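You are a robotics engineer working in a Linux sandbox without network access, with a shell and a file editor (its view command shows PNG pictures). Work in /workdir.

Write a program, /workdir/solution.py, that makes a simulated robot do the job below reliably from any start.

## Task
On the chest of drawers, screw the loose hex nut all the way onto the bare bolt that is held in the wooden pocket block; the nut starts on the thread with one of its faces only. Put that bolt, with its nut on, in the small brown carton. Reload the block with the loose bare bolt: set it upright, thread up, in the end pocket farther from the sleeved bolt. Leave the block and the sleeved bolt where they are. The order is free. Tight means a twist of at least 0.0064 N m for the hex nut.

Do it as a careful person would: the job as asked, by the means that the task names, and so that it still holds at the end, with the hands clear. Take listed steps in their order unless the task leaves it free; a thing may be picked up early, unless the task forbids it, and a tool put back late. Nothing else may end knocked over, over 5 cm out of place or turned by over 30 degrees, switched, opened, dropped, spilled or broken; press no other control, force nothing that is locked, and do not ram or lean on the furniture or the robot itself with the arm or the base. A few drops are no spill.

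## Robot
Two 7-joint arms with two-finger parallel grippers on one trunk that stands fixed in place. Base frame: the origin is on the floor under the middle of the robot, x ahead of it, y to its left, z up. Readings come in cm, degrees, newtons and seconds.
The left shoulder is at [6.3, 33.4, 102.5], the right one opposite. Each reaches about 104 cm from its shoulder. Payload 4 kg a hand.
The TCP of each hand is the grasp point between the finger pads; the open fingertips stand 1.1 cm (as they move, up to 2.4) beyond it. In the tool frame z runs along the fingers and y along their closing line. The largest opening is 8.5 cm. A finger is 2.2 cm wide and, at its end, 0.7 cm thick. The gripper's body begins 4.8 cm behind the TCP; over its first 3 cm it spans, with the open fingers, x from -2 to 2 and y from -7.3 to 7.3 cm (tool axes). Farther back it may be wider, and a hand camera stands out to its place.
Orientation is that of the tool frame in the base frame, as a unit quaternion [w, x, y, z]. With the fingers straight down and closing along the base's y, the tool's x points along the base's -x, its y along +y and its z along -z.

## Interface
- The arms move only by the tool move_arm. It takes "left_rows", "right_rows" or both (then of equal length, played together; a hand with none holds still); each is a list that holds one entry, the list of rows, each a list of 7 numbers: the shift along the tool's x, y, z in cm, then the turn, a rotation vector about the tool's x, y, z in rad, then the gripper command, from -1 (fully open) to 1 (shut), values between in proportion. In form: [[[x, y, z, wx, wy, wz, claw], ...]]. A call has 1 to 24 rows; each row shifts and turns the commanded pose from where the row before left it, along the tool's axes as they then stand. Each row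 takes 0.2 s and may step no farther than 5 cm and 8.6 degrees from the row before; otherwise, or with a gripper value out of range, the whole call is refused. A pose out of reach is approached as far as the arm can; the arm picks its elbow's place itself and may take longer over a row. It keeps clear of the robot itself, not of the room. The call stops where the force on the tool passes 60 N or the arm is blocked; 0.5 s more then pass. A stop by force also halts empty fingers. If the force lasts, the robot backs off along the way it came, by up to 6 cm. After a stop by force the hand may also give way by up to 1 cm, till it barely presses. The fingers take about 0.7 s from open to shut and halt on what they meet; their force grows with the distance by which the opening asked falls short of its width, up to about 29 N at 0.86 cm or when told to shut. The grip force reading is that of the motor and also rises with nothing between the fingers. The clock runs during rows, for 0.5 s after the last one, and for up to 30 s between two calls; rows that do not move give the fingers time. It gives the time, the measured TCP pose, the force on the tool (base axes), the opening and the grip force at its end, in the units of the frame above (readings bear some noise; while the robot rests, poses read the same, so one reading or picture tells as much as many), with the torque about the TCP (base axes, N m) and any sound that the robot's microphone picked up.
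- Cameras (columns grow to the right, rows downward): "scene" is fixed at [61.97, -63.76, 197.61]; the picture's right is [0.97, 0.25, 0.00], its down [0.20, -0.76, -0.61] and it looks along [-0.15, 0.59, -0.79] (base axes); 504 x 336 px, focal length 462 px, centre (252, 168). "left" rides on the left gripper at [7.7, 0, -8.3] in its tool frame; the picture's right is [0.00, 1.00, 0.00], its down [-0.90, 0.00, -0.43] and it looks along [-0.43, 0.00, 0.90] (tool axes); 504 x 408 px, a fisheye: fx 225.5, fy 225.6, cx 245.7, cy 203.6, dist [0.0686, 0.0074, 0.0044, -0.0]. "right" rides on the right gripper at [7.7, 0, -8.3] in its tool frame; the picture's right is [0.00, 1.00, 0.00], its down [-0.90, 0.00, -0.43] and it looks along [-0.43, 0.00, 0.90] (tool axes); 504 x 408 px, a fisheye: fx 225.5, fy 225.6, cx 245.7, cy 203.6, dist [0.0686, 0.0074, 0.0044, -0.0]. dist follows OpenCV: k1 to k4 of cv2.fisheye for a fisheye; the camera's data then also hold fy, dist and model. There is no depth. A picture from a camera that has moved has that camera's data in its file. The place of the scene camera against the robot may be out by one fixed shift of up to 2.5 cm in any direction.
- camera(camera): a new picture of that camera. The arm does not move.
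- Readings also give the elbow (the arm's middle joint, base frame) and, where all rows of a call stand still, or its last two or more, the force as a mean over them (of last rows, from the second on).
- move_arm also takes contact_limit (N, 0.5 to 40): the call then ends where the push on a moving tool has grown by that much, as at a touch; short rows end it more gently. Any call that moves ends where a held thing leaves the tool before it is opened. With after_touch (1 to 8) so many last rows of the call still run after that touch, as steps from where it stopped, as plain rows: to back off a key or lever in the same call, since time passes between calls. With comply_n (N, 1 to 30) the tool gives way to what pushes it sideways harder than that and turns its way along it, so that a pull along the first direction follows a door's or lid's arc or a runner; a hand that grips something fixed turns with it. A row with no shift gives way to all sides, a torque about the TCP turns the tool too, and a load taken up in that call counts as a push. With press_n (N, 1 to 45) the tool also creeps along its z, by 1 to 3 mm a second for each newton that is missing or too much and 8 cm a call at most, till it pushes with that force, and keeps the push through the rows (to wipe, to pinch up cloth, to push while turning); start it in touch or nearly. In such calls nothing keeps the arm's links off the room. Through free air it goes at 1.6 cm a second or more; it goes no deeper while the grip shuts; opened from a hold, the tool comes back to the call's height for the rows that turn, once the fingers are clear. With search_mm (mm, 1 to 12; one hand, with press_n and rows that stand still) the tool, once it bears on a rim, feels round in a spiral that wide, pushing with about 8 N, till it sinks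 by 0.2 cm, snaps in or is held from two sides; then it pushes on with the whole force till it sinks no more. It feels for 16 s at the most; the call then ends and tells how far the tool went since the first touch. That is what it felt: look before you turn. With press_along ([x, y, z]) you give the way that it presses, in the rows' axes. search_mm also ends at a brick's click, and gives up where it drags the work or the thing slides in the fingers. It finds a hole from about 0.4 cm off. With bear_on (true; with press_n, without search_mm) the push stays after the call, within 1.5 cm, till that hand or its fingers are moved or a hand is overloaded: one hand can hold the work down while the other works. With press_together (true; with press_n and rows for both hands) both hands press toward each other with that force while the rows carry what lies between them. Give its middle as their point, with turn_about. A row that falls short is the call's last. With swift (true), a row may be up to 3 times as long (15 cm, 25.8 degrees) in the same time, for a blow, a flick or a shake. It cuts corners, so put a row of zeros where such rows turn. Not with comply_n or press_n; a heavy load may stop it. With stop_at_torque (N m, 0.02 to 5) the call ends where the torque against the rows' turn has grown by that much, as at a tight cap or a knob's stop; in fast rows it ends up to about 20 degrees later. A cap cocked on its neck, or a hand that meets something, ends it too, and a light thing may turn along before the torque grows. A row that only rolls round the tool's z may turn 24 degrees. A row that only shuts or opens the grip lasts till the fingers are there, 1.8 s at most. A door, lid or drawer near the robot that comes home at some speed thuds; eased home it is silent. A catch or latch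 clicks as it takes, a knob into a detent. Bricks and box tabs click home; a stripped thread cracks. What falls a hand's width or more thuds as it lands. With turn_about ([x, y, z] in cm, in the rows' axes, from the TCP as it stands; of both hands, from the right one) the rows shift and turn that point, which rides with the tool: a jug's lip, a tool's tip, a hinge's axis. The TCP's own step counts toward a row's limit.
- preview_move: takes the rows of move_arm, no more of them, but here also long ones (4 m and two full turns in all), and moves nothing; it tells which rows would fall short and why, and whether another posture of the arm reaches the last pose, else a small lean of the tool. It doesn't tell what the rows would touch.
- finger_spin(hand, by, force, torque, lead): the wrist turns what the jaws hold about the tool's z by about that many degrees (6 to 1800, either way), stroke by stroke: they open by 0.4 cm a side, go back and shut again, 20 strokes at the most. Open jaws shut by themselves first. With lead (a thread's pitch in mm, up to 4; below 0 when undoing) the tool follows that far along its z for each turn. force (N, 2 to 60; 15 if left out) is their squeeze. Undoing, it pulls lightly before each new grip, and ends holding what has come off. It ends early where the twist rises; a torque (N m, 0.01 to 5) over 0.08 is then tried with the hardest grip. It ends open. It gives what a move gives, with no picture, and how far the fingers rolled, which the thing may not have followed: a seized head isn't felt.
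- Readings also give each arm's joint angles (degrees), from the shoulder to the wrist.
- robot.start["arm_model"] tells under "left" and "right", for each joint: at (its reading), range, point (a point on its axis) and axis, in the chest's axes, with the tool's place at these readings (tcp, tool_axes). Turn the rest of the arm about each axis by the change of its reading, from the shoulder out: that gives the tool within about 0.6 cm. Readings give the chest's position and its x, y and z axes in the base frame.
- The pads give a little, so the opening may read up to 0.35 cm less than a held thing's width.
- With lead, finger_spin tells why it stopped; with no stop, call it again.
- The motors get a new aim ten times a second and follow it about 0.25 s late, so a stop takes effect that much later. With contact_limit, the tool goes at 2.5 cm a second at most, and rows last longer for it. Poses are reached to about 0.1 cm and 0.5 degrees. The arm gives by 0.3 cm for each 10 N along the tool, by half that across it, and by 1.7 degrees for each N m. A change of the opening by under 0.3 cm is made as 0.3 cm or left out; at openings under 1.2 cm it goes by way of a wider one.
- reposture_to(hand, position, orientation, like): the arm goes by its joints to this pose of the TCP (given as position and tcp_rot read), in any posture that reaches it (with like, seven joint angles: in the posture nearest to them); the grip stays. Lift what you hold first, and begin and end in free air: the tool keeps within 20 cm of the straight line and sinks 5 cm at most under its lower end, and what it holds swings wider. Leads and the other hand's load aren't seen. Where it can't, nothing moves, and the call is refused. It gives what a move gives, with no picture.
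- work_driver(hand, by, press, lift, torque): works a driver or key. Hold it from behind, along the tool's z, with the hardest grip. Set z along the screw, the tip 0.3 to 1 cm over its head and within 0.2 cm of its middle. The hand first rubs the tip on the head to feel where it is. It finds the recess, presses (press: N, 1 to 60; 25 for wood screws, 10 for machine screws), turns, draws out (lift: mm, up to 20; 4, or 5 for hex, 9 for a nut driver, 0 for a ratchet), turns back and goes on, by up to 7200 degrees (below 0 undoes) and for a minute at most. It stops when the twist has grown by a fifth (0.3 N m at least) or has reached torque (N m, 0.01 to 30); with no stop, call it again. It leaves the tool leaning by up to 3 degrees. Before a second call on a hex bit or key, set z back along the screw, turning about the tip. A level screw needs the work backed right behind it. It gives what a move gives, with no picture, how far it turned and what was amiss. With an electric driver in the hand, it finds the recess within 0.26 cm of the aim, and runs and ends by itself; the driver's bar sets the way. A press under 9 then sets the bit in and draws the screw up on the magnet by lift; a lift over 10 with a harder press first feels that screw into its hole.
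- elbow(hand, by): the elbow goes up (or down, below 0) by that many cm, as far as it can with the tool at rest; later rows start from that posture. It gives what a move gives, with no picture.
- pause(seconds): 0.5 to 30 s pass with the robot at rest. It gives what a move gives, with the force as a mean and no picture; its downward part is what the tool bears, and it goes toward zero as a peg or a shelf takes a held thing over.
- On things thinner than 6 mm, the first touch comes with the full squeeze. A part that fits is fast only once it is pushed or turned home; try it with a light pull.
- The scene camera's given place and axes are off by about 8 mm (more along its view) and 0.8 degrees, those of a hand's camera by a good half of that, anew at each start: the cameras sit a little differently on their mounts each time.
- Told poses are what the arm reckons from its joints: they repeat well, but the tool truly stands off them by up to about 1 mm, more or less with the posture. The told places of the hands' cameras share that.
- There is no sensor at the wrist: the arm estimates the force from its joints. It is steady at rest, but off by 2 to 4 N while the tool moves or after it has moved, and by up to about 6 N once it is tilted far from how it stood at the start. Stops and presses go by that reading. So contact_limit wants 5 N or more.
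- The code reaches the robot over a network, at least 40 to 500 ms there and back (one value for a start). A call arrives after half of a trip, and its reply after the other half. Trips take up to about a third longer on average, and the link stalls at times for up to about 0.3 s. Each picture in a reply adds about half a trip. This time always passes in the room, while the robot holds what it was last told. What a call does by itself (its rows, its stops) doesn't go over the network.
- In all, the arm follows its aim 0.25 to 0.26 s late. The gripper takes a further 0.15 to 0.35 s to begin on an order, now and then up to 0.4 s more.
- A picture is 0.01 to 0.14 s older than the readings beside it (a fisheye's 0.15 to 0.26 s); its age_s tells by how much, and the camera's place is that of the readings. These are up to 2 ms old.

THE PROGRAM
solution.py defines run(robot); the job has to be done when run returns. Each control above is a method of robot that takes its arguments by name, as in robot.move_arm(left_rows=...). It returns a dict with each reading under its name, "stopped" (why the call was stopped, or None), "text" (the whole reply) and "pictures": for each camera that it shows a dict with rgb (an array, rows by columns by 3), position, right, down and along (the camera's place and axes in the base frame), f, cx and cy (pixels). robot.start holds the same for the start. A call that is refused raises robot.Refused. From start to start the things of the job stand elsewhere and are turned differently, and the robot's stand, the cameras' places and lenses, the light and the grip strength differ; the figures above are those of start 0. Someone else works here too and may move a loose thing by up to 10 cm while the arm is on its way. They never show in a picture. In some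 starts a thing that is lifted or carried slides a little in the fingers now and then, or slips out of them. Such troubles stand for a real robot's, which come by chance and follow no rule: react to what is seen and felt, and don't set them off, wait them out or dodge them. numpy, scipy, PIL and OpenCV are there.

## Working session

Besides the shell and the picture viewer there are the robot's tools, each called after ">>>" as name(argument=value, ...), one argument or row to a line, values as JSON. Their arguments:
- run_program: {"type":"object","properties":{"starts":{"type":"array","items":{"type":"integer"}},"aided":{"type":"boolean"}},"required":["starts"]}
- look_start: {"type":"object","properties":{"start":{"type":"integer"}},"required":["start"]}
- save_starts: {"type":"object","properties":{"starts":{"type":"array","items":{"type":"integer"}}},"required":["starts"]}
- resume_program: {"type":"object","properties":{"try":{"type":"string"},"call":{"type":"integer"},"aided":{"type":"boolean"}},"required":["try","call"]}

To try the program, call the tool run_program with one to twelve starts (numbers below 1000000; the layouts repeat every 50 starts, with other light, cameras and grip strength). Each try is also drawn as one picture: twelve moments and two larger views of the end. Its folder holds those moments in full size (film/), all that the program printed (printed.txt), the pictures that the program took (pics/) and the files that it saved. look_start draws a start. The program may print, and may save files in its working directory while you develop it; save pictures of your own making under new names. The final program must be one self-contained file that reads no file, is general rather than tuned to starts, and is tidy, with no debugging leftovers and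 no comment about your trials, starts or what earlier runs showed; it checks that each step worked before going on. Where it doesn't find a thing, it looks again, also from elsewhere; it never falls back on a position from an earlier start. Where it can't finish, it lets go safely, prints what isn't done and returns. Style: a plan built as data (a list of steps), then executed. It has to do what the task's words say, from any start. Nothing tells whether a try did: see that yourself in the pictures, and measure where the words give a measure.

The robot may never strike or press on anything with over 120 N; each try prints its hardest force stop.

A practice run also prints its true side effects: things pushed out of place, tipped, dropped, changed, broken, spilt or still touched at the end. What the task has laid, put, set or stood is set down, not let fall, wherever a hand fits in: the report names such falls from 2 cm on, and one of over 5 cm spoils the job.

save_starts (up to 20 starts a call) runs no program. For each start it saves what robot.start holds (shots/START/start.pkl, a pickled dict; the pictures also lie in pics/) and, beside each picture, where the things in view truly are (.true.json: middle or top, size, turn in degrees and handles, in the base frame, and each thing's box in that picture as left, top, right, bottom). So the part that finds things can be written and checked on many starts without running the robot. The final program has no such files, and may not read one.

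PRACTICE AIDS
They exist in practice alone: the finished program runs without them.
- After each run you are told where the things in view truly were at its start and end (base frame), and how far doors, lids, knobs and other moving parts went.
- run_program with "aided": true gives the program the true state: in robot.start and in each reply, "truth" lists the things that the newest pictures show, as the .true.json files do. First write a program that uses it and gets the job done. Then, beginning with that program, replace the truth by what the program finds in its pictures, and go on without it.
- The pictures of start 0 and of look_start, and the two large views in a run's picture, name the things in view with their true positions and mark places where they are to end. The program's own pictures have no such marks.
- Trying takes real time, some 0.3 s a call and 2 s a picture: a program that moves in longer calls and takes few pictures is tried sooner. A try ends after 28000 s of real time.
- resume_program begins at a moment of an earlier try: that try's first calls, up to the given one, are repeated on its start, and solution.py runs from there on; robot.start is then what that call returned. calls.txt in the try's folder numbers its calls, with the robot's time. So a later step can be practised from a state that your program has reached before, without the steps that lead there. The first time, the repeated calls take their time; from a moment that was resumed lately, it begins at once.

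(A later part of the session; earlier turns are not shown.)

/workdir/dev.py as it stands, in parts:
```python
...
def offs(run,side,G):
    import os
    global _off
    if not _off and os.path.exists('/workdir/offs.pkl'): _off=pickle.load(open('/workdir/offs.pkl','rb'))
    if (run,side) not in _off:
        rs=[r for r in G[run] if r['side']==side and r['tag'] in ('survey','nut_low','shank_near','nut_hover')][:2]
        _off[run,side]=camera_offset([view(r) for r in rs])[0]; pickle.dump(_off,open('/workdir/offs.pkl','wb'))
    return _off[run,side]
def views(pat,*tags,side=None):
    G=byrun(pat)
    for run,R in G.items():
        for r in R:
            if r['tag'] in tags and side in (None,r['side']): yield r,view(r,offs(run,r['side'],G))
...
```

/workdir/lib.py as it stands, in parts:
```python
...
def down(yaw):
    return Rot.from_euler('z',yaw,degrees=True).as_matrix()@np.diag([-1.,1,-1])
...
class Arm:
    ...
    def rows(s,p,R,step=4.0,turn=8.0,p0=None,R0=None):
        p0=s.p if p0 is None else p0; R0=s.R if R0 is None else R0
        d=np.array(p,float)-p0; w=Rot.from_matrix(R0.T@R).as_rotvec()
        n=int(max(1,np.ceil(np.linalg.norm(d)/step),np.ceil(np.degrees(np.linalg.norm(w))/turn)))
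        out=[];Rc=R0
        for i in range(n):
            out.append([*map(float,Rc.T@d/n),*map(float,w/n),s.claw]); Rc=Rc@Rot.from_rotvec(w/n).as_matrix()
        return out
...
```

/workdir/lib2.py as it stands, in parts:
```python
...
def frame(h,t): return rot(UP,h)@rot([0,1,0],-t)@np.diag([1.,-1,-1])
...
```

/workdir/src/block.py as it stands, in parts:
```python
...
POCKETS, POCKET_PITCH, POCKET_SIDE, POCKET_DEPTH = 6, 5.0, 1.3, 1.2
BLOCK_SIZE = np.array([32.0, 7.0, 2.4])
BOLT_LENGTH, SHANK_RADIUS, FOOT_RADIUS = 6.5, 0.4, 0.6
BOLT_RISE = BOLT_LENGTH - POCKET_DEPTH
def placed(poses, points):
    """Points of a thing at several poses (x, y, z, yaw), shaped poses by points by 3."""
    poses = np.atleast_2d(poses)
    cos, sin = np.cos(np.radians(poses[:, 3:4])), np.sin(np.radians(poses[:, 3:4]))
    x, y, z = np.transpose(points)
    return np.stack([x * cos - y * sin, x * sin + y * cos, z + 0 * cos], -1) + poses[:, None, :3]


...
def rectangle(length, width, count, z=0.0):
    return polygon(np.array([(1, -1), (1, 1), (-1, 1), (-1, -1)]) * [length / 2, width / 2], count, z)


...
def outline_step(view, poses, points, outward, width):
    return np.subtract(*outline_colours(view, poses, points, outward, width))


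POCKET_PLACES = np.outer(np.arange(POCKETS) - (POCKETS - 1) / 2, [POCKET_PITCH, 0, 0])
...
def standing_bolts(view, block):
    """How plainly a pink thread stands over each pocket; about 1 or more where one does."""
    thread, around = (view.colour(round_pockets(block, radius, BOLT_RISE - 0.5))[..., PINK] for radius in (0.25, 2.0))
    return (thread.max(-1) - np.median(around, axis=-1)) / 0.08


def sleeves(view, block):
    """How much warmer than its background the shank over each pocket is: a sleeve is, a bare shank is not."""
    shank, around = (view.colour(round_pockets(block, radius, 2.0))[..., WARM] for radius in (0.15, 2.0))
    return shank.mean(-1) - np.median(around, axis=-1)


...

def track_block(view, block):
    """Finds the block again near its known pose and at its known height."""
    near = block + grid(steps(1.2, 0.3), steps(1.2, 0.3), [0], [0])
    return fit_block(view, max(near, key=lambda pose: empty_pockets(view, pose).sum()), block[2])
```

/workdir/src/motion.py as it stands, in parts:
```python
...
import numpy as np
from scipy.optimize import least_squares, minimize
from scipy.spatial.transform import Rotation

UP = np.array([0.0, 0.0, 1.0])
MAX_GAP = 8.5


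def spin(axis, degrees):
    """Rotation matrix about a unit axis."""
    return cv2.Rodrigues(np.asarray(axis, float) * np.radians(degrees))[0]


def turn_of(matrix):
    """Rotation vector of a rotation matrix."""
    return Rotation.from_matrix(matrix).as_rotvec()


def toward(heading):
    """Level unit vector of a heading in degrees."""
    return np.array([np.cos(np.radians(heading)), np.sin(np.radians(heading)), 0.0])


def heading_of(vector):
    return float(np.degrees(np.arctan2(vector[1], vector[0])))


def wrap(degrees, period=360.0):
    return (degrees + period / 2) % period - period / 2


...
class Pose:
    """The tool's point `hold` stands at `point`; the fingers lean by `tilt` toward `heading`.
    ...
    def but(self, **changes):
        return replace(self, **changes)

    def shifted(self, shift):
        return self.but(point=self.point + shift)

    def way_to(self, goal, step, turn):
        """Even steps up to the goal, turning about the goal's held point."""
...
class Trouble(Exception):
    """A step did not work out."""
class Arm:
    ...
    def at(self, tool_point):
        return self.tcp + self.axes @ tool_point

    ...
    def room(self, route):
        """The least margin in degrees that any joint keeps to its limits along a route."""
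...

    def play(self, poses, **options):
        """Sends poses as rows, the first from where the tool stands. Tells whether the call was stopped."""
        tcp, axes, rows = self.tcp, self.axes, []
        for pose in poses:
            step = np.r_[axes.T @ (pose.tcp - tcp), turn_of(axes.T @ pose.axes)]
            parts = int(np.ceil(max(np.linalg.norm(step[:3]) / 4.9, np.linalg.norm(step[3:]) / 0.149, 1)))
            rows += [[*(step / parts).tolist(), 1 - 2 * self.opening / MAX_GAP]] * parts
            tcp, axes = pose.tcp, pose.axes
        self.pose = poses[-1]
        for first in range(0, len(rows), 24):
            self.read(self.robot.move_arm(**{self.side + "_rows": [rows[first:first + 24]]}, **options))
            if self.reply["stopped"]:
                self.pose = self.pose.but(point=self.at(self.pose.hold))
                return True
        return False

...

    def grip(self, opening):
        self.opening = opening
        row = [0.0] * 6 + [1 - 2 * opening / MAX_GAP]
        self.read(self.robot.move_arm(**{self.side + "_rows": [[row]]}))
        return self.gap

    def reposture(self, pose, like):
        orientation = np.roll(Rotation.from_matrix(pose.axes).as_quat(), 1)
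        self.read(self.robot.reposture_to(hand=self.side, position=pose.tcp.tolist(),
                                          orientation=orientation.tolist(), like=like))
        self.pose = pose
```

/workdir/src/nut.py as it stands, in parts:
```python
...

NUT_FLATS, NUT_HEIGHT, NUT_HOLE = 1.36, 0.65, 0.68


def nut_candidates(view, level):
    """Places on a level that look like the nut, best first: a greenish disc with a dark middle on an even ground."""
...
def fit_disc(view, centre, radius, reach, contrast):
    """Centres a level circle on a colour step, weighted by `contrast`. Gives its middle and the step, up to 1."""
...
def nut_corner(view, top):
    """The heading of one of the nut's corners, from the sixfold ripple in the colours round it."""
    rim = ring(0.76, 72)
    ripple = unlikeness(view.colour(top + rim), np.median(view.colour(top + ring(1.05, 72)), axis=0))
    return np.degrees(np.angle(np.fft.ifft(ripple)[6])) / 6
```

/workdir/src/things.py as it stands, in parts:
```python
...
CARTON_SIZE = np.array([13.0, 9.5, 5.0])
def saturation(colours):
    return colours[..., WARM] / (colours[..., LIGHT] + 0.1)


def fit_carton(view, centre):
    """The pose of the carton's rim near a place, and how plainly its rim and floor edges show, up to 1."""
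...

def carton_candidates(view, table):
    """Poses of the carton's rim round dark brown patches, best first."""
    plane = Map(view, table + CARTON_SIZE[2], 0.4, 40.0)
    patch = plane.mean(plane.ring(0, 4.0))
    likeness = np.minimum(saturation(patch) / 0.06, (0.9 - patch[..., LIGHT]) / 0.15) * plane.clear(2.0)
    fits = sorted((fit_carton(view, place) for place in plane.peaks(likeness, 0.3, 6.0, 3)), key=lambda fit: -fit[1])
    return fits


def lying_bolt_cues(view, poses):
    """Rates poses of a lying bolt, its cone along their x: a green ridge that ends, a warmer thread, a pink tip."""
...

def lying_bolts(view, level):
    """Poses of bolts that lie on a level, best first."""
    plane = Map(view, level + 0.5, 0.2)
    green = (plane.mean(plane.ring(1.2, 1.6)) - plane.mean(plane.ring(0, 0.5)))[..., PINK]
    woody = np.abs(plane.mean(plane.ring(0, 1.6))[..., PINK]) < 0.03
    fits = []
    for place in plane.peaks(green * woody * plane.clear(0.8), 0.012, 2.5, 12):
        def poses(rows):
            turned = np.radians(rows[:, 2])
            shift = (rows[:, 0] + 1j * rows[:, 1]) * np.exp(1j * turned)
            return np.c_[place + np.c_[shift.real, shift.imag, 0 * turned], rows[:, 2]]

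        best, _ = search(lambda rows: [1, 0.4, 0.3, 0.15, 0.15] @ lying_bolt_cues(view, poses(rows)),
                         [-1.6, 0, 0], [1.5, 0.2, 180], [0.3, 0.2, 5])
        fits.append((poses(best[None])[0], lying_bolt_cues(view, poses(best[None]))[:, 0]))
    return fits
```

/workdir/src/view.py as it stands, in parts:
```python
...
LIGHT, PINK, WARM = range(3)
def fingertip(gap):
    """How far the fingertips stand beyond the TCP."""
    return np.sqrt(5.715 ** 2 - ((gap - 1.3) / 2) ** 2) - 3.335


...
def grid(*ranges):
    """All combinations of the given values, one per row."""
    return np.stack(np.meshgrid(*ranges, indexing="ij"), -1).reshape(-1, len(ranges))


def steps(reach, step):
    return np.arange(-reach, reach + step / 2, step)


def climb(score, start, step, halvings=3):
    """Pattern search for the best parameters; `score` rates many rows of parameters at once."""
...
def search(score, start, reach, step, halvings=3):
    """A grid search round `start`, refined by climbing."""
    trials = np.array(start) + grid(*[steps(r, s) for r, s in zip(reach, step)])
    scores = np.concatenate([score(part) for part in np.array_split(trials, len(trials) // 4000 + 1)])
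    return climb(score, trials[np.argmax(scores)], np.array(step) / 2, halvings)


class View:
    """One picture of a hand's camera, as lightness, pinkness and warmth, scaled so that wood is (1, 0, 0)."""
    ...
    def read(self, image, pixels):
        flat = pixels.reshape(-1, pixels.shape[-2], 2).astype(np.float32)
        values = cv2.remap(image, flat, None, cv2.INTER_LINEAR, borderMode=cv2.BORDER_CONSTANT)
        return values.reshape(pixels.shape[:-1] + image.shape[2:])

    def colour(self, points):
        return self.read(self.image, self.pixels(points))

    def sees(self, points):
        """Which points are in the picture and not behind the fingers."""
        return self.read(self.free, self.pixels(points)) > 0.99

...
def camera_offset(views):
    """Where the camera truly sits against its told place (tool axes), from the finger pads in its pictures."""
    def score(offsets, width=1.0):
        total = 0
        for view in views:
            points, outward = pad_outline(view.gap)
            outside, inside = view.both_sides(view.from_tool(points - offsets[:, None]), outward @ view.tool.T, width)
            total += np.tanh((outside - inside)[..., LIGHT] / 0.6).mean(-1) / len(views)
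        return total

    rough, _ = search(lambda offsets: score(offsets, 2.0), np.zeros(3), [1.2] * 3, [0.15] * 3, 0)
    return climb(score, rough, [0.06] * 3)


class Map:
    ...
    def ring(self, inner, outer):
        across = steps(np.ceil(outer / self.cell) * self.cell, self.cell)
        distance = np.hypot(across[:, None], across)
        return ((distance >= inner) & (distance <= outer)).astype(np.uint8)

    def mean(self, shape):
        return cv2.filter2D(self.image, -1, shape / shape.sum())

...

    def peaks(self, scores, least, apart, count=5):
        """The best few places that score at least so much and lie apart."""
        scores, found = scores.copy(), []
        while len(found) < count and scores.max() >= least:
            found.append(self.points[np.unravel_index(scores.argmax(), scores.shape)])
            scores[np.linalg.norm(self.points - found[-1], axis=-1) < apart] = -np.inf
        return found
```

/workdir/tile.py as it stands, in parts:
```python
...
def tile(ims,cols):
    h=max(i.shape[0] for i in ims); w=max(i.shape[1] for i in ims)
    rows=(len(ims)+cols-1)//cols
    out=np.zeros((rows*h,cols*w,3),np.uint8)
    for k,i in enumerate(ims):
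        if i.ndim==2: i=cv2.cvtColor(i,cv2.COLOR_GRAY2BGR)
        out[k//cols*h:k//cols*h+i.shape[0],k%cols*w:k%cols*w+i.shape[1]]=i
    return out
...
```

View /workdir/v/a.png

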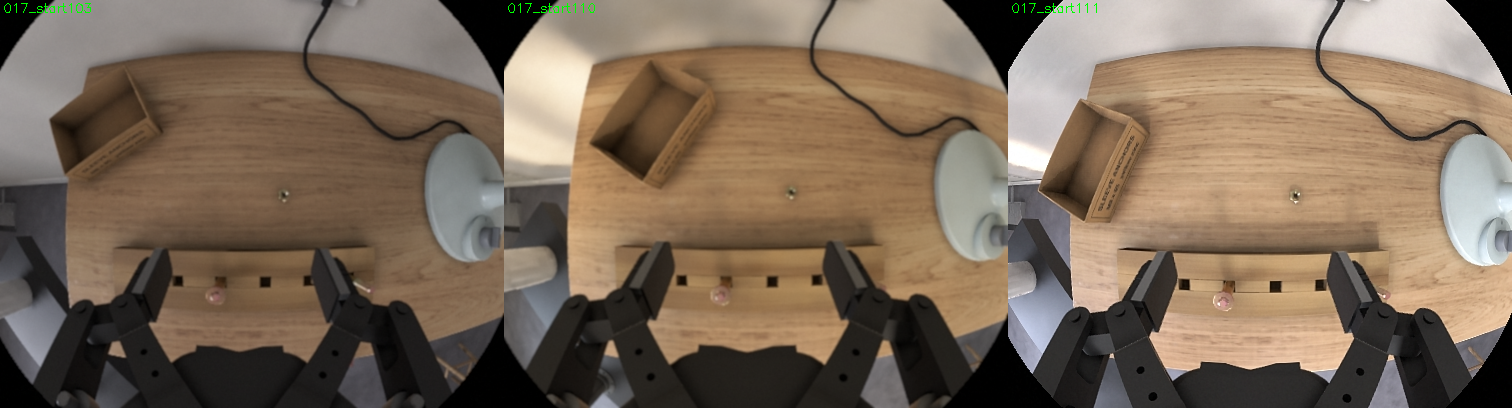

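```bash
cd /workdir; python - <<'E'
import re
p='src/motion.py'; s=open(p).read()
s=s.replace("from scipy.optimize import least_squares, minimize\n","")
s=s.replace('''def wrap(degrees''','''def apart(first, second):
    """Level distance between two places."""
    return float(np.hypot(*(first[:2] - second[:2])))


def wrap(degrees''')
a=s.index("    def play(self"); b=s.index("    def grip(self")
s=s[:a]+'''    def rows(self, poses):
        """The steps from where the tool stands through the poses."""
        tcp, axes = self.tcp, self.axes
        for pose in poses:
            step = np.r_[axes.T @ (pose.tcp - tcp), turn_of(axes.T @ pose.axes)]
            parts = int(np.ceil(max(np.linalg.norm(step[:3]) / 4.9, np.linalg.norm(step[3:]) / 0.149, 1)))
            yield from [[*(step / parts).tolist(), 1 - 2 * self.opening / MAX_GAP]] * parts
            tcp, axes = pose.tcp, pose.axes

    def miss(self, pose):
        """How far the tool stands from a pose, a tenth of a radian counting as a centimetre."""
        return np.linalg.norm(np.r_[self.at(pose.hold) - pose.point, 10 * turn_of(self.axes.T @ pose.axes)])

    def play(self, poses, **options):
        """Moves through the poses. Tells whether the tool was stopped by a touch on the way."""
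        for first in range(0, len(poses), POSES_A_CALL):
            part = poses[first:first + POSES_A_CALL]
            self.read(self.robot.move_arm(**{self.side + "_rows": [list(self.rows(part))]}, **options))
            stopped, short = bool(self.reply["stopped"]), self.miss(part[-1]) > 1.5
            if stopped or short:
                nearest = min([self.pose] + part, key=self.miss)
                self.pose = nearest.but(point=self.at(nearest.hold))
                if stopped and "contact_limit" in options:
                    return True
                raise Trouble(f"the {self.side} arm did not get there: {self.reply['stopped'] or 'out of reach'}")
            self.pose = part[-1]
        return False

    def go(self, *route, step=3.0, within=0.4):
        """Moves through free air and corrects what is left of the error."""
        poses = [self.pose]
        for goal in route:
            poses += poses[-1].way_to(goal, step, 7.5)
        goal, poses = route[-1], poses[1:]
        for _ in range(4):
            self.play(poses + [goal] * (3 if within < 0.2 else 1))
            if np.linalg.norm(self.at(goal.hold) - goal.point) < within:
                break
            poses = [goal]

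    def feel(self, goal, step=0.1):
        """Creeps toward the goal. Tells whether it touched something on the way."""
        return self.play(self.pose.way_to(goal, step, 2.0), contact_limit=6.0)

'''+s[b:]
s=s.replace("MAX_GAP = 8.5\n","MAX_GAP = 8.5\nPOSES_A_CALL = 22\n")
open(p,'w').write(s)

p='src/view.py'; s=open(p).read()
s=s.replace("def peaks(self, scores, least, apart, count=5)","def peaks(self, scores, least, spacing, count=5)").replace("axis=-1) < apart]","axis=-1) < spacing]")
s=s.replace("    return climb(score, rough, [0.06] * 3)\n","    return climb(score, rough, [0.06] * 3)[0]\n")
open(p,'w').write(s)
p='dev.py'; s=open(p).read(); s=s.replace("camera_offset([view(r) for r in rs])[0]","camera_offset([view(r) for r in rs])"); open(p,'w').write(s)

p='src/block.py'; s=open(p).read()
s=s[:s.index("def track_block")]+'''def read_block(view):
    """The block's pose, with pocket 0 at the end farther from the sleeved bolt, and the two bolts' pockets."""
    block = find_block(view)
    if block is None:
        return None
    filled = np.flatnonzero(standing_bolts(view, block) > 0.6)
    warmth = sleeves(view, block)[filled]
    if len(filled) != 2 or np.ptp(warmth) < 0.08:
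        return None
    bare, sleeved = filled[np.argsort(warmth)]
    if sleeved < POCKETS / 2:
        return block + [0, 0, 0, 180], POCKETS - 1 - bare, POCKETS - 1 - sleeved
    return block, bare, sleeved


def fit_pocket(view, pocket, yaw):
    """The middle of one empty pocket near a place, and how plainly its rim shows, up to 1."""
    rim, outward = rectangle(POCKET_SIDE, POCKET_SIDE, 4)

    def score(places):
        poses = np.c_[places, np.tile([pocket[2], yaw], (len(places), 1))]
        return np.tanh(outline_step(view, poses, rim, outward, 1.2)[..., LIGHT] / 0.6).mean(-1)

    place, plain = search(score, pocket[:2], [1.0, 1.0], [0.1, 0.1])
    return np.r_[place, pocket[2]], plain
'''
open(p,'w').write(s)

p='src/nut.py'; s=open(p).read()
s=s.replace("NUT_FLATS, NUT_HEIGHT, NUT_HOLE = 1.36, 0.65, 0.68\n","""NUT_FLATS, NUT_HEIGHT, NUT_HOLE, THREAD_PITCH = 1.36, 0.65, 0.68, 0.125
DARK_INSIDE, LIGHT_INSIDE, PINK_INSIDE = [4.0, 0, 0], [-4.0, 0, 0], [0, -12.5, 0]
""")
s+='''

def find_nuts(view, level):
    """Poses of the top of a nut that lies on a level, a corner along their x, best first."""
    fits = [fit_disc(view, place, NUT_HOLE / 2, 0.4, DARK_INSIDE) for place in nut_candidates(view, level)]
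    return [np.r_[top, nut_corner(view, top)] for top, plain in fits if plain > 0.7]
'''
open(p,'w').write(s)

p='src/things.py'; s=open(p).read()
s=s.replace('''def carton_candidates(view, table):
    """Poses of the carton's rim round dark brown patches, best first."""''','''def find_cartons(view, table):
    """Poses of the carton's rim round dark brown patches, best first."""''')
s=s.replace('''    fits = sorted((fit_carton(view, place) for place in plane.peaks(likeness, 0.3, 6.0, 3)), key=lambda fit: -fit[1])
    return fits
''','''    fits = [fit_carton(view, place) for place in plane.peaks(likeness, 0.3, 6.0, 3)]
    return [pose for pose, plain in sorted(fits, key=lambda fit: -fit[1]) if plain > 0.66]


def metal_in_carton(view, carton):
    """The area of the carton's floor that is covered by something less brown than card."""
    floor = placed(carton, grid(steps(4.5, 0.1), steps(3.5, 0.1), [0.7 - CARTON_SIZE[2]]))[0]
    brown = saturation(view.colour(floor))[view.sees(floor)]
    return (brown < np.median(brown) - 0.08).sum() * 0.1 ** 2
''')
s=s.replace("def lying_bolts(view, level):","def find_lying_bolts(view, level):")
s=s.replace('''        best, _ = search(lambda rows: [1, 0.4, 0.3, 0.15, 0.15] @ lying_bolt_cues(view, poses(rows)),
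                         [-1.6, 0, 0], [1.5, 0.2, 180], [0.3, 0.2, 5])
        fits.append((poses(best[None])[0], lying_bolt_cues(view, poses(best[None]))[:, 0]))
    return fits
''','''        best, plain = search(lambda rows: [1, 0.4, 0.3, 0.15, 0.15] @ lying_bolt_cues(view, poses(rows)),
                             [-1.6, 0, 0], [1.5, 0.2, 180], [0.3, 0.2, 5])
        if (lying_bolt_cues(view, poses(best[None]))[:3, 0] > [0.5, 0.45, 0.1]).all():
            fits.append((poses(best[None])[0], plain))
    return [pose for pose, _ in sorted(fits, key=lambda fit: -fit[1])]


def fit_foot(view, guess):
    """The middle of an upright bolt's foot on the level of the guess, from its near rim and the cone's sides."""
    heading = heading_of(view.place - guess)
    rim = np.array([toward(angle) for angle in steps(60, 15)])
    flanks = np.array([(0, side * (FOOT_RADIUS - z / 9), z) for side in (-1, 1) for z in np.linspace(0.15, 1.6, 6)])
    points, outward = np.r_[FOOT_RADIUS * rim, flanks], np.r_[rim - UP, np.sign(flanks) * [0, 1, 0]]

    def poses(rows):
        return np.c_[guess + rows @ [toward(heading), toward(heading + 90)], np.full(len(rows), heading)]

    def score(rows):
        edge = np.tanh(np.linalg.norm(outline_step(view, poses(rows), points, outward, 1.2) * [6, 10, 5], axis=-1))
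        return edge[:, :len(rim)].mean(-1) + edge[:, len(rim):].mean(-1)

    return poses(search(score, [0, 0], [1.0, 0.2], [0.1, 0.05])[0][None])[0, :3]
''')
open(p,'w').write(s)
E
cat > src/job.py <<'E'
from src.things import *

AJAR = 2.6
SAFE_HEIGHT = 14.0
NUT_TILT, SHANK_TILT, CARTON_TILT, LYING_TILT = 30.0, 57.0, 25.0, 50.0
PAD_CORNER = np.array([-1.1, 0.0, 2.38])
NUT_HOLD = np.array([-0.72, 0.0, 2.3])
NUT_REGRIP = np.array([0.0, 0.0, 1.4])
SHANK_HOLD = np.array([0.0, 0.0, 1.6])
FOOT_HOLD = np.array([1.57, 0.0, 4.8])
STROKE = 120.0
READY_JOINTS = [20, 0, 0, 90, 0, 60, 0]
REST = {"left": Pose(np.array([36.0, 28.0, 118.0]), -25, 40), "right": Pose(np.array([33.0, -32.0, 118.0]), 30, 40)}
SURVEYS = [Pose(np.array([40.0, -20.0, 118.0]), 25, 40), Pose(np.array([44.0, -12.0, 118.0]), 35, 35),
           Pose(np.array([44.0, -26.0, 120.0]), 45, 40), Pose(np.array([40.0, -12.0, 122.0]), 0, 45)]
LOOKOUTS = [(0, -1), (-8, 9), (8, 9), (-10, -9), (10, -9), (12, 18), (0, 18), (-12, 18)]


def hand_boxes(gap):
    """Boxes round the fingers, the gripper, its camera and the wrist: low and high corners in the tool frame."""
    half, tip = gap / 2, fingertip(gap)
    return np.array([[(-1.1, -half - 1.25, tip - 3.75), (1.1, half + 1.25, tip)],
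                     [(-1.4, -half - 3.0, tip - 5.4), (1.4, half + 3.0, tip - 3.5)],
                     [(-2.0, -half - 4.5, -5.0), (2.0, half + 4.5, -3.0)],
                     [(-2.0, -7.3, -8.0), (2.0, 7.3, -5.0)],
                     [(-5.4, -3.75, -13.0), (3.75, 3.75, -8.0)],
                     [(3.75, -2.0, -11.2), (9.6, 2.0, -8.0)],
                     [(-4.5, -4.5, -30.0), (7.7, 4.5, -13.0)]])


def clearance(pose, gap, points):
    """The distance from the hand to the nearest of the points."""
    local, boxes = ((points - pose.tcp) @ pose.axes)[:, None], hand_boxes(gap)
    return np.linalg.norm(local - local.clip(boxes[:, 0], boxes[:, 1]), axis=-1).min()


class Hand(Arm):
    """An arm with its camera."""

    def __init__(self, robot, side):
        super().__init__(robot, side)
        self.shoulder = self.chest[0] + self.chest[1] @ self.model["point"][1]
        self.offset = np.zeros(3)
        self.taken_at = None

    def look(self):
        self.read(self.robot.camera(camera=self.side))
        return View(self.reply["pictures"][self.side], self, self.offset)

    def facing(self, place):
        return heading_of(place[:3] - self.shoulder)

    def holds(self, width):
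        return self.opening == 0 and -0.2 < self.gap - width < 0.3

    def expect(self, width, name):
        if not self.holds(width):
            raise Trouble(f"the {name} is not in the {self.side} hand")

    def take(self):
        self.grip(0)
        self.taken_at = self.pose

    def let_go(self, opening=AJAR):
        self.grip(opening)
        self.taken_at = None


class Job:
    """What is known of the things on the chest, and the actions on them."""

    def __init__(self, robot):
        self.left, self.right = Hand(robot, "left"), Hand(robot, "right")
        self.block = self.bare = self.sleeved = self.carton = self.tip = self.nut_grip = None
        self.standing = set()

    # The place of work

    @property
    def table(self):
        return self.block[2] - BLOCK_SIZE[2]

    @property
    def across(self):
        """The heading across the block, away from the robot."""
        straight = heading_of(self.block)
        return straight + wrap(self.block[3] + 90 - straight, 180)

    def pocket(self, index):
        return placed(self.block, POCKET_PLACES)[0, index]

    def obstacles(self):
        parts = [placed(self.block, grid(steps(BLOCK_SIZE[0] / 2, 1), steps(BLOCK_SIZE[1] / 2, 1), [0, -1.2]))[0]]
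        parts += [self.pocket(index) + ring(0.8, 6, z) for index in self.standing for z in np.linspace(1, BOLT_RISE, 5)]
        if self.carton is not None:
            parts += [placed(self.carton, rectangle(*CARTON_SIZE[:2], 16, -z)[0])[0] for z in range(5)]
        return np.vstack(parts)

    def cartons(self, view):
        return [carton for carton in find_cartons(view, self.table) if self.off_block(carton) > 4]

    def off_block(self, place):
        """How far a place lies outside the block's footprint."""
        local = spin(UP, -self.block[3])[:2, :2] @ (place[:2] - self.block[:2])
        return np.linalg.norm((np.abs(local) - BLOCK_SIZE[:2] / 2).clip(0))

    # Getting about

    def route(self, hand, goal):
        """The way to a pose: up, across at a safe height, and down. The wrist rolls only over the block."""
        ends = [pose.shifted(max(0, self.table + SAFE_HEIGHT - pose.tcp[2]) * UP) for pose in (hand.pose, goal)]
        rolling = [pose.shifted((self.block[:3] - pose.tcp) * [1, 1, 0]) for pose in ends]
        return [ends[0], *(rolling if abs(goal.roll - hand.pose.roll) > 45 else []), ends[1], goal]

    def travel(self, hand, goal, within=0.4):
        hand.go(*self.route(hand, goal), within=within)

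    def choose(self, hand, options, gap=AJAR):
        """Of several approaches, each a list of poses, the first with room to spare, or else the least cramped."""
        points = self.obstacles()

        def merit(poses):
            free = min(clearance(pose, gap, points) for pose in poses)
            return min(1, free / 0.8, hand.room(self.route(hand, poses[0]) + poses[1:]) / 10)

        best = max(options, key=merit)
        if merit(best) <= 0:
            raise Trouble(f"the {hand.side} hand has no room there")
        return best

    def park(self, hand):
        if hand.pose is not None and self.block is not None:
            self.travel(hand, REST[hand.side])
        hand.reposture(REST[hand.side], READY_JOINTS)

    def lookout(self, along, across):
        return self.block[:3] + along * toward(self.block[3]) + across * toward(self.across)

    def lookout_for(self, place):
        """The nearest place to look from; the hand stays over the block's surroundings."""
        way = place[:3] - self.block[:3]
        along, across = np.clip([way @ toward(self.block[3]), way @ toward(self.across)],
                                np.min(LOOKOUTS, axis=0), np.max(LOOKOUTS, axis=0))
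        return self.lookout(along, across)

    def look_from(self, hand, place):
        """A picture with the camera straight over a place."""
        heading = hand.facing(place)
        self.travel(hand, Pose(np.r_[place[:2], self.table + SAFE_HEIGHT] - 2.5 * toward(heading), heading, NUT_TILT))
        return hand.look()

    def seek(self, hand, name, detect):
        """Looks from one place after another until what `detect` finds is confirmed from above."""
        places, visited = [self.lookout(*place) for place in LOOKOUTS], []
        found = detect(hand.look())
        while True:
            places = [place for place in [self.lookout_for(thing) for thing in found] + places
                      if all(apart(place, other) > 2 for other in visited)]
            if not places:
                raise Trouble(f"the {name} is nowhere to be seen")
            visited.append(places[0])
            found = detect(self.look_from(hand, places[0]))
            for thing in found:
                if apart(self.lookout_for(thing), places[0]) < 3:
                    return thing

    def calibrate(self, hand):
        """Finds where the hand's camera truly sits from its view of the fingers against the wood."""
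        hand.grip(MAX_GAP)
        wide = self.look_from(hand, self.lookout(*LOOKOUTS[0]))
        hand.grip(AJAR)
        hand.offset = hand.offset + camera_offset([wide, hand.look()])

    # The steps

    def find_block(self):
        self.park(self.left)
        for lookout in SURVEYS:
            self.right.reposture(lookout, READY_JOINTS)
            found = read_block(self.right.look())
            if found:
                self.block, self.bare, self.sleeved = found
                self.standing = {self.bare, self.sleeved}
                return
        raise Trouble("the block with its two bolts is nowhere to be seen")

    def measure_block(self):
        self.calibrate(self.right)
        for along, across in ((0, -1), (-5, -3), (5, -3), (0, -7)):
            view = self.look_from(self.right, self.lookout(along, across))
            block = find_block(view)
            if block is not None and apart(block, self.block) < 2.5:
                self.block = np.r_[block[:3], self.block[3] + wrap(block[3] - self.block[3], 180)]
                self.carton = next(iter(self.cartons(view)), None)
                return
        raise Trouble("the block does not show from above")

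    def pick_nut(self):
        hand = self.right
        hand.let_go()
        nut = self.seek(hand, "nut", lambda view: find_nuts(view, self.table))

        def approach(top, heading):
            grasp = Pose(top - NUT_HEIGHT * UP - 0.3 * toward(heading), heading, NUT_TILT, hold=PAD_CORNER)
            return [grasp.shifted(2.5 * UP - 2.0 * toward(heading)), grasp.shifted(0.9 * UP), grasp]

        square = self.across + wrap(nut[3] - self.across, 60)
        headings = sorted(square + steps(120, 60), key=lambda heading: abs(heading - self.across + 10))
        hover, _, _ = self.choose(hand, [approach(nut[:3], heading) for heading in headings])
        self.travel(hand, hover, within=0.15)
        view = hand.look()
        top, plain = fit_disc(view, nut[:3], NUT_HOLE / 2, 0.8, DARK_INSIDE)
        if plain < 0.7:
            raise Trouble("the nut is no longer where it was")
        _, above, grasp = approach(top, hover.heading + wrap(nut_corner(view, top) - hover.heading, 60))
        hand.go(above, step=1.0, within=0.15)
        if not hand.feel(grasp.shifted(-0.9 * UP)):
            raise Trouble("the fingers did not touch the top")
        level = hand.at(PAD_CORNER)[2]
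        grasp = grasp.but(point=np.r_[grasp.point[:2], level + 0.05])
        hand.go(grasp.shifted(0.3 * UP))
        hand.go(grasp, within=0.06)
        hand.take()
        hand.go(grasp.shifted(10 * UP))
        hand.expect(NUT_FLATS, "nut")
        self.block[2] = level + BLOCK_SIZE[2]

    def stroke(self, start, force):
        """Turns the gripped nut clockwise about the bolt while pressing it down."""
        poses = [start] * 2 + start.way_to(start.but(heading=start.heading - STROKE), 3.0, 7.5)
        self.right.play(poses, press_n=force, press_along=(start.axes.T @ -UP).tolist())

    def nut_has_caught(self):
        """Lifts and leans the nut a little. A bolt that it has caught follows and stays hidden under it."""
        hand, end = self.right, self.right.pose
        lifted = end.but(hold=end.hold - end.axes.T @ (BOLT_LENGTH + 0.3) * UP) if False else None
        foot = end.hold - (BOLT_LENGTH + NUT_HEIGHT / 2) * (end.axes.T @ UP)
        lifted = end.but(point=end.tcp + end.axes @ foot + 0.5 * UP, hold=foot)
        hand.go(lifted, lifted.but(tilt=end.tilt + 9))
        view, nut = hand.look(), hand.at(end.hold)
        _, bared = fit_disc(view, nut + toward(end.heading) - 0.8 * UP, SHANK_RADIUS, 0.7, PINK_INSIDE)
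        caught = bared < 0.55 and view.colour(nut + ring(0.15))[:, LIGHT].mean() < 0.45
        hand.go(lifted, within=0.08)
        if caught:
            hand.go(end, within=0.08)
        return caught

    def start_nut(self):
        hand = self.right
        top = self.pocket(self.bare) + BOLT_RISE * UP
        heading = hand.facing(top) + 50
        for nudge in [0 * UP] + list(ring(0.12, 3)):
            behind = Pose(top + 0.8 * UP - 2.5 * toward(heading), heading, NUT_TILT, hold=NUT_HOLD)
            hand.go(*self.route(hand, behind) if apart(hand.tcp, top) > 5 else [hand.pose.shifted(UP), behind], within=0.1)
            view = hand.look()
            hand.expect(NUT_FLATS, "nut")
            nut, nut_plain = fit_disc(view, hand.at(NUT_HOLD), NUT_HOLE / 2, 0.8, LIGHT_INSIDE)
            tip, tip_plain = fit_disc(view, top - 0.4 * UP, SHANK_RADIUS, 1.0, PINK_INSIDE)
            if tip_plain < 0.55:
                raise Trouble("the bolt's thread does not show")
            self.tip = np.r_[tip[:2], top[2]]
            hold = hand.axes.T @ (nut - hand.tcp) if nut_plain > 0.6 else NUT_HOLD
            on_top = behind.but(point=self.tip + NUT_HEIGHT / 2 * UP + nudge, hold=hold)
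            hand.go(on_top.shifted(0.6 * UP), within=0.04)
            if not hand.feel(on_top.shifted(-0.6 * UP)):
                continue
            on_top = on_top.but(point=np.r_[on_top.point[:2], hand.at(hold)[2]])
            self.stroke(on_top, 8)
            hand.expect(NUT_FLATS, "nut")
            if self.nut_has_caught():
                self.nut_grip = on_top.but(point=np.r_[self.tip[:2], on_top.point[2]], hold=NUT_REGRIP)
                hand.let_go()
                return
        raise Trouble("the nut does not catch the thread")

    def turn_nut(self, grip, force):
        hand = self.right
        hand.go(grip.but(heading=hand.pose.heading), grip, within=0.06)
        hand.grip(0)
        hand.expect(NUT_FLATS, "nut")
        self.stroke(grip, force)
        hand.let_go()

    def nut_descent(self):
        """How far the nut has gone down the thread, felt with the shut fingertips."""
        hand = self.right
        touch = self.nut_grip.shifted(NUT_HEIGHT / 2 * UP).but(hold=np.r_[PAD_CORNER[:2], fingertip(0)])
        hand.go(self.nut_grip, touch.shifted(UP))
        hand.grip(0)
        hand.go(touch.shifted(0.2 * UP), within=0.06)
        if not hand.feel(touch.shifted(-1.2 * UP), step=0.07):
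            raise Trouble("the nut is not on the bolt")
        descent = touch.point[2] - hand.at(touch.hold)[2]
        hand.go(touch.shifted(UP))
        hand.let_go()
        return descent

    def screw_nut(self):
        per_stroke = THREAD_PITCH * STROKE / 360
        self.right.let_go()
        for count in range(11):
            self.turn_nut(self.nut_grip.shifted(-count * per_stroke * UP), 8)
        descent = self.nut_descent()
        for _ in range(4):
            for _ in range(3):
                self.turn_nut(self.nut_grip.shifted(-descent * UP), 14)
            before, descent = descent, self.nut_descent()
            if descent - before < 1.6 * per_stroke and descent > NUT_HEIGHT / 2:
                return
        raise Trouble("the nut does not come to its seat")

    def find_carton(self):
        self.park(self.right)
        self.calibrate(self.left)
        self.carton = self.seek(self.left, "carton", self.cartons)

    def draw_bolt(self):
        hand = self.left
        hand.let_go()
        shank = self.tip - 2.8 * UP
        self.standing.discard(self.bare)
        grasps = [Pose(shank, hand.facing(shank) + turn, SHANK_TILT, hold=SHANK_HOLD) for turn in (20, 25, 30, 35, 0, -25)]
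        before, grasp = self.choose(hand, [[grasp.shifted(-4 * grasp.axes[:, 2]), grasp] for grasp in grasps])
        self.travel(hand, before, within=0.15)
        hand.go(grasp, step=1.0, within=0.1)
        hand.take()
        hand.expect(2 * SHANK_RADIUS, "bolt")
        hand.go(grasp.shifted(2 * UP), step=0.5)
        hand.go(grasp.shifted(9 * UP))
        hand.expect(2 * SHANK_RADIUS, "bolt")

    def lay_bolt(self):
        hand = self.left

        def approach(carton, heading, roll):
            heading += wrap(carton[3] - heading, 90)
            low = Pose(np.r_[carton[:2], self.table + 1.9] - 0.4 * toward(heading), heading, CARTON_TILT, roll, SHANK_HOLD)
            return [low.shifted(11 * UP), low.shifted(5.5 * UP), low]

        straight = heading_of(self.carton)
        rolls = [hand.pose.roll] if abs(hand.pose.roll) > 170 else [180, -180]
        high, _, _ = self.choose(hand, [approach(self.carton, straight, roll) for roll in rolls], 1.8)
        self.travel(hand, high)
        seen = [carton for carton in self.cartons(hand.look())
                if apart(carton, self.carton) < 1.2 and abs(wrap(carton[3] - self.carton[3], 180)) < 8]
        hand.expect(2 * SHANK_RADIUS, "bolt")
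        if not seen:
            self.carton = self.seek(hand, "carton", self.cartons)
            raise Trouble("the carton is no longer where it was")
        _, above, low = approach(self.carton, high.heading, high.roll)
        hand.go(above)
        hand.feel(low, step=0.25)
        if hand.pose.point[2] > low.point[2] + 0.8:
            raise Trouble("the hand does not get into the carton")
        hand.let_go(1.8)
        hand.go(high)
        if metal_in_carton(self.look_from(hand, self.lookout_for(self.carton)), self.carton) < 0.5:
            raise Trouble("the bolt does not show in the carton")

    def lying_bolts(self, view):
        return [bolt for bolt in find_lying_bolts(view, self.table) if apart(bolt, self.carton) > CARTON_SIZE[1] / 2]

    def pick_loose_bolt(self):
        hand = self.right
        if apart(hand.tcp, REST["right"].tcp) < 1:
            self.park(self.left)
            hand.reposture(SURVEYS[0], READY_JOINTS)
        hand.let_go()
        bolt = self.seek(hand, "loose bolt", self.lying_bolts)

        def approach(bolt):
            heading = self.across + wrap(bolt[3] - self.across)
            grasp = Pose(np.r_[bolt[:2], self.table + 0.08] - 0.3 * toward(heading), heading, LYING_TILT, hold=PAD_CORNER)
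            return [grasp.shifted(2 * UP), grasp]

        hover, _ = self.choose(hand, [approach(bolt)])
        self.travel(hand, hover, within=0.15)
        seen = [other for other in self.lying_bolts(hand.look()) if apart(other, bolt) < 1.0]
        if not seen:
            raise Trouble("the loose bolt is no longer where it was")
        hover, grasp = approach(seen[0])
        hand.go(hover, grasp, step=0.5, within=0.08)
        hand.take()
        hand.go(grasp.shifted(10 * UP))
        hand.expect(2 * SHANK_RADIUS, "loose bolt")

    def poke(self, over):
        """Lowers the held bolt from where it is. Tells whether its foot has gone into the pocket."""
        hand = self.right
        hand.feel(hand.pose.shifted((over.point[2] - 1.5 - hand.at(over.hold)[2]) * UP))
        return over.point[2] - hand.at(over.hold)[2] > 0.8

    def lean_in(self, over, way):
        """Dips the edge of the foot into the pocket, slides it into a corner and rights the bolt there."""
        hand = self.right
        edge = over.hold + over.axes.T @ (FOOT_RADIUS * way)
        leaning = over.but(hold=edge, lean=25 * np.cross(UP, way)).shifted(0.3 * way)
        hand.go(over.shifted(0.4 * UP))
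        hand.go(leaning.shifted(0.3 * UP), within=0.05)
        dipped = leaning.shifted(-0.15 * UP)
        if hand.feel(dipped):
            return False
        cornered = dipped.shifted(0.65 * way)
        hand.play(dipped.way_to(cornered, 0.1, 5.0))
        hand.play(cornered.way_to(cornered.but(lean=over.lean).shifted(0.08 * way), 0.1, 3.0))
        return self.poke(over)

    def stand_bolt(self):
        hand = self.right
        pocket = self.pocket(0)
        beside = Pose(pocket - 1.6 * toward(self.block[3]), self.across, 92 - LYING_TILT, hold=FOOT_HOLD)
        rolls = [hand.pose.roll] if abs(hand.pose.roll) > 170 else [180, -180]
        above, = self.choose(hand, [[beside.but(roll=roll).shifted(1.2 * UP)] for roll in rolls], 0.8)
        self.travel(hand, above, within=0.1)
        hand.expect(2 * SHANK_RADIUS, "loose bolt")
        if not hand.feel(above.shifted(-2.2 * UP)):
            raise Trouble("the bolt's foot did not touch the block")
        view = hand.look()
        foot = fit_foot(view, np.r_[hand.at(FOOT_HOLD)[:2], pocket[2]])
        pocket, plain = fit_pocket(view, pocket, self.block[3])
        if plain < 0.3:
            raise Trouble("the end pocket does not show empty")
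        over = above.but(point=pocket, hold=hand.axes.T @ (foot - hand.tcp))
        hand.go(hand.pose.shifted(0.4 * UP))
        hand.go(over.shifted(0.4 * UP), within=0.04)
        if not (self.poke(over) or any(self.lean_in(over, toward(self.across + turn)) for turn in (-45, 45))):
            raise Trouble("the bolt's foot does not go into the pocket")
        hand.let_go()
        hand.go(hand.pose.shifted(-4 * hand.axes[:, 2]))
        self.standing.add(0)
        top = self.pocket(0) + BOLT_RISE * UP
        tip, plain = fit_disc(self.look_from(hand, top), top - 0.4 * UP, SHANK_RADIUS, 1.0, PINK_INSIDE)
        if plain < 0.55 or apart(tip, top) > 0.6:
            raise Trouble("the bolt does not stand in the pocket")

    def clear_hands(self):
        for hand in sorted((self.left, self.right), key=lambda hand: -apart(hand.tcp, REST[hand.side].tcp)):
            self.park(hand)

    # Setbacks

    def back_off(self):
        for hand in (self.left, self.right):
            if self.block is not None and hand.pose is not None and hand.tcp[2] < self.table + SAFE_HEIGHT - 1:
                hand.go(self.route(hand, hand.pose)[0])

    def carrying(self):
        return any(hand.opening == 0 and hand.gap > 0.5 for hand in (self.left, self.right))

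    def put_back(self):
        """Sets down what a hand still holds where it took it."""
        for hand in (self.left, self.right):
            if hand.taken_at is not None and hand.gap > 0.5:
                self.travel(hand, hand.taken_at.shifted(2 * UP), within=0.1)
                hand.feel(hand.taken_at)
                hand.let_go()


@dataclass(frozen=True)
class Step:
    """`needs_hold` marks a step that works on what the step before it has picked up."""
    goal: str
    action: object
    needs_hold: bool = False


PLAN = [
    Step("find the block and its bolts", Job.find_block),
    Step("measure the block from above", Job.measure_block),
    Step("pick up the nut", Job.pick_nut),
    Step("start the nut on the bare bolt", Job.start_nut, needs_hold=True),
    Step("screw the nut home", Job.screw_nut),
    Step("find the carton", Job.find_carton),
    Step("draw the bolt with its nut from the block", Job.draw_bolt),
    Step("lay it in the carton", Job.lay_bolt, needs_hold=True),
    Step("pick up the loose bolt", Job.pick_loose_bolt),
    Step("stand it in the end pocket", Job.stand_bolt, needs_hold=True),
    Step("clear the hands", Job.clear_hands),
]
SETBACKS_A_STEP = 4


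def run(robot):
    job, index, setbacks = Job(robot), 0, dict.fromkeys(PLAN, 0)

    def attempt(goal, action):
        try:
            action(job)
        except (Trouble, robot.Refused) as trouble:
            print(f"Could not {goal}: {trouble}.")
            return False
        return True

    while index < len(PLAN) and setbacks[PLAN[index]] <= SETBACKS_A_STEP:
        step = PLAN[index]
        if attempt(step.goal, step.action):
            index += 1
        else:
            setbacks[step] += 1
            attempt("back off", Job.back_off)
            index -= step.needs_hold and not job.carrying()
    if index < len(PLAN):
        attempt("put back what is held", Job.put_back)
        attempt("clear the hands", Job.clear_hands)
        print("Not done:", "; ".join(step.goal for step in PLAN[index:]))
    else:
        print("The job is done.")
E
sed -i '/if False else None/d' src/job.py
cat > build.py <<'E'
import sys,re
parts=[open('/workdir/src/head.py').read()]
for n in ('motion','view','block','nut','things','job'):
    s=open(f'/workdir/src/{n}.py').read()
    parts.append(re.sub(r'^from src\.\w+ import \*\n+','',s))
out=parts[0].rstrip('\n')+'\n'+'\n\n'.join(p.rstrip('\n')+'\n' for p in parts[1:])
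if len(sys.argv)>1: out+='\n\n'+open(f'/workdir/{sys.argv[1]}').read()
open('/workdir/solution.py','w').write(out); compile(out,'solution.py','exec'); print(len(out.split('\n')),'lines')
E
cat > src/head.py <<'E'
"""Screws the loose nut onto the block's bare bolt, lays that bolt in the carton and reloads the block.

Lengths are in cm and angles in degrees. A thing's pose is (x, y, z, yaw) in the base frame.
"""
E
cat > tail.py <<'E'
import sys as _sys, pickle as _pickle, time as _time, traceback as _tb
np.set_printoptions(precision=2,suppress=True,linewidth=220)
_S=dict(n=0,T={},t0=_time.time(),clock=0,calls=0)
def _caller(k=2):
    f=_sys._getframe(k); out=[]
    while f:
        if f.f_code.co_qualname.startswith('Job.') and '<' not in f.f_code.co_qualname: out.append(f.f_code.co_name)
        f=f.f_back
    return out
def _note(r):
    T=_S['T']; seen=set()
    for t in r.get('truth') or []:
        n=t['name']
        if 'centre' not in t: continue
        if n=='cone bolt':
            c=np.array(t['centre'])
            if 'B' in T and 'L' in T:
                n=min('BL',key=lambda k:np.linalg.norm(c-T[k]['centre']))
                j=_S['job']
                for h,k in ((j.left,'B'),(j.right,'L')):
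                    if h.holds(.8) and np.linalg.norm(c-h.tcp)<5: n=k
            else: n='B' if t['tilt']<45 else 'L'
        o=T.get(n)
        if o and np.linalg.norm(np.array(o['centre'])-t['centre'])>0.25: print('   *',n,'->',t['centre'],t.get('yaw'),t.get('tilt'))
        T[n]=t
_look=Hand.look
def _look2(self):
    v=_look(self); r=self.reply; _note(r); c=_caller(); tag=c[-1]+('-'+c[-2] if len(c)>1 else '')
    _pickle.dump(dict(pic=r['pictures'][self.side],truth=r.get('truth'),known=dict(_S['T']),tcp=self.tcp,axes=self.axes,gap=self.gap,side=self.side,tag=tag,offset=self.offset,block=_S['job'].block,carton=_S['job'].carton),open(f"rec_{_S['n']:03d}_{tag}.pkl",'wb'))
    print(f"  look {_S['n']} {tag} tcp={self.tcp} gap={self.gap}"); _S['n']+=1
    return v
Hand.look=_look2
def _fmt(x):
    if isinstance(x,(list,tuple)): return '('+' '.join(map(_fmt,x))+')'
    if isinstance(x,(float,np.floating)): return f'{x:.2f}'
    if isinstance(x,Pose): return f'P{x.point} h{x.heading:.0f} t{x.tilt:.0f} r{x.roll:.0f}'
    return str(x)
def _spy(owner,name,always=False):
    f=owner[name] if isinstance(owner,dict) else getattr(owner,name)
    def g(*a,**k):
        r=f(*a,**k)
        if always or _sys._getframe(1).f_code.co_qualname.startswith('Job.'): print('   ',name,_fmt(r))
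        return r
    if isinstance(owner,dict): owner[name]=g
    else: setattr(owner,name,g)
for _n in 'read_block find_block camera_offset find_nuts fit_disc nut_corner find_cartons metal_in_carton find_lying_bolts fit_foot fit_pocket'.split(): _spy(globals(),_n)
for _n in 'nut_has_caught nut_descent poke lean_in choose'.split(): _spy(Job,_n,True)
_feel=Arm.feel
def _feel2(self,goal,*a,**k):
    r=_feel(self,goal,*a,**k); print(f"    feel {r} at={self.at(goal.hold)} goal={goal.point} F={self.force} gap={self.gap}"); return r
Arm.feel=_feel2
_read=Arm.read
def _read2(self,r):
    g=getattr(self,'gap',None); _read(self,r); _S['clock']=r['clock']; _S['calls']+=1
    odd=[l[:200] for l in r['text'].split('\n') if l and not l.startswith(('left_','right_','chest','clock','right joints','left joints')) and 'changed by as much' not in l]
    if odd and not r.get('pictures'): print('    !',_caller()[:1],odd)
    if g is not None and self.opening==0 and g<1.7 and abs(g-self.gap)>.1: print('    ! gap',g,'->',self.gap,_caller()[:1])
Arm.read=_read2
def _timed(step):
    def act(job):
        _S['job']=job; print(f"== {step.goal} t={_S['clock']} real={_time.time()-_S['t0']:.0f} calls={_S['calls']}"); step.action(job)
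    return replace(step,action=act)
PLAN[:]=[_timed(s) for s in PLAN]
_run=run
def run(robot):
    out=_sys.stdout; _sys.stdout=open('log.txt','w',buffering=1)
    try: _run(robot)
    except Exception: print(_tb.format_exc())
    print('end t=',_S['clock']); _sys.stdout=out
    L=open('log.txt').read().split('\n')
    print('\n'.join(l[:160] for l in L if l.startswith(('Could','Not done','The job','Traceback'))))
E
python build.py tail.py; cat > t10.py <<'E'
from dev import *
from src.job import *
np.set_printoptions(precision=2,suppress=True,linewidth=200)
C=collections.Counter()
for r,v in views('01[3457]*','survey',side='right'):
    f=read_block(v); C[None if f is None else (round(wrap(f[0][3])/5)*5,int(f[1]),int(f[2]))]+=1
print(C)
R=[]
for r,v in views('01[345]*','pocket_side'):
    B=np.r_[r['known']['pocket block']['centre'][:2],97.4,135]; n=placed(B,POCKET_PLACES)[0,0]
    p,s=fit_pocket(v,n,135); R.append([*(spin(UP,-45)@(p-n))[:2],s])
R=np.array(R); print(R.mean(0),R.std(0),R.min(0))
E
python t10.py
```

```text
1236 lines
Counter({(135, 0, 3): 29})
[-0.07  0.02  0.52] [0.24 0.14 0.04] [-0.49 -0.31  0.46]
```

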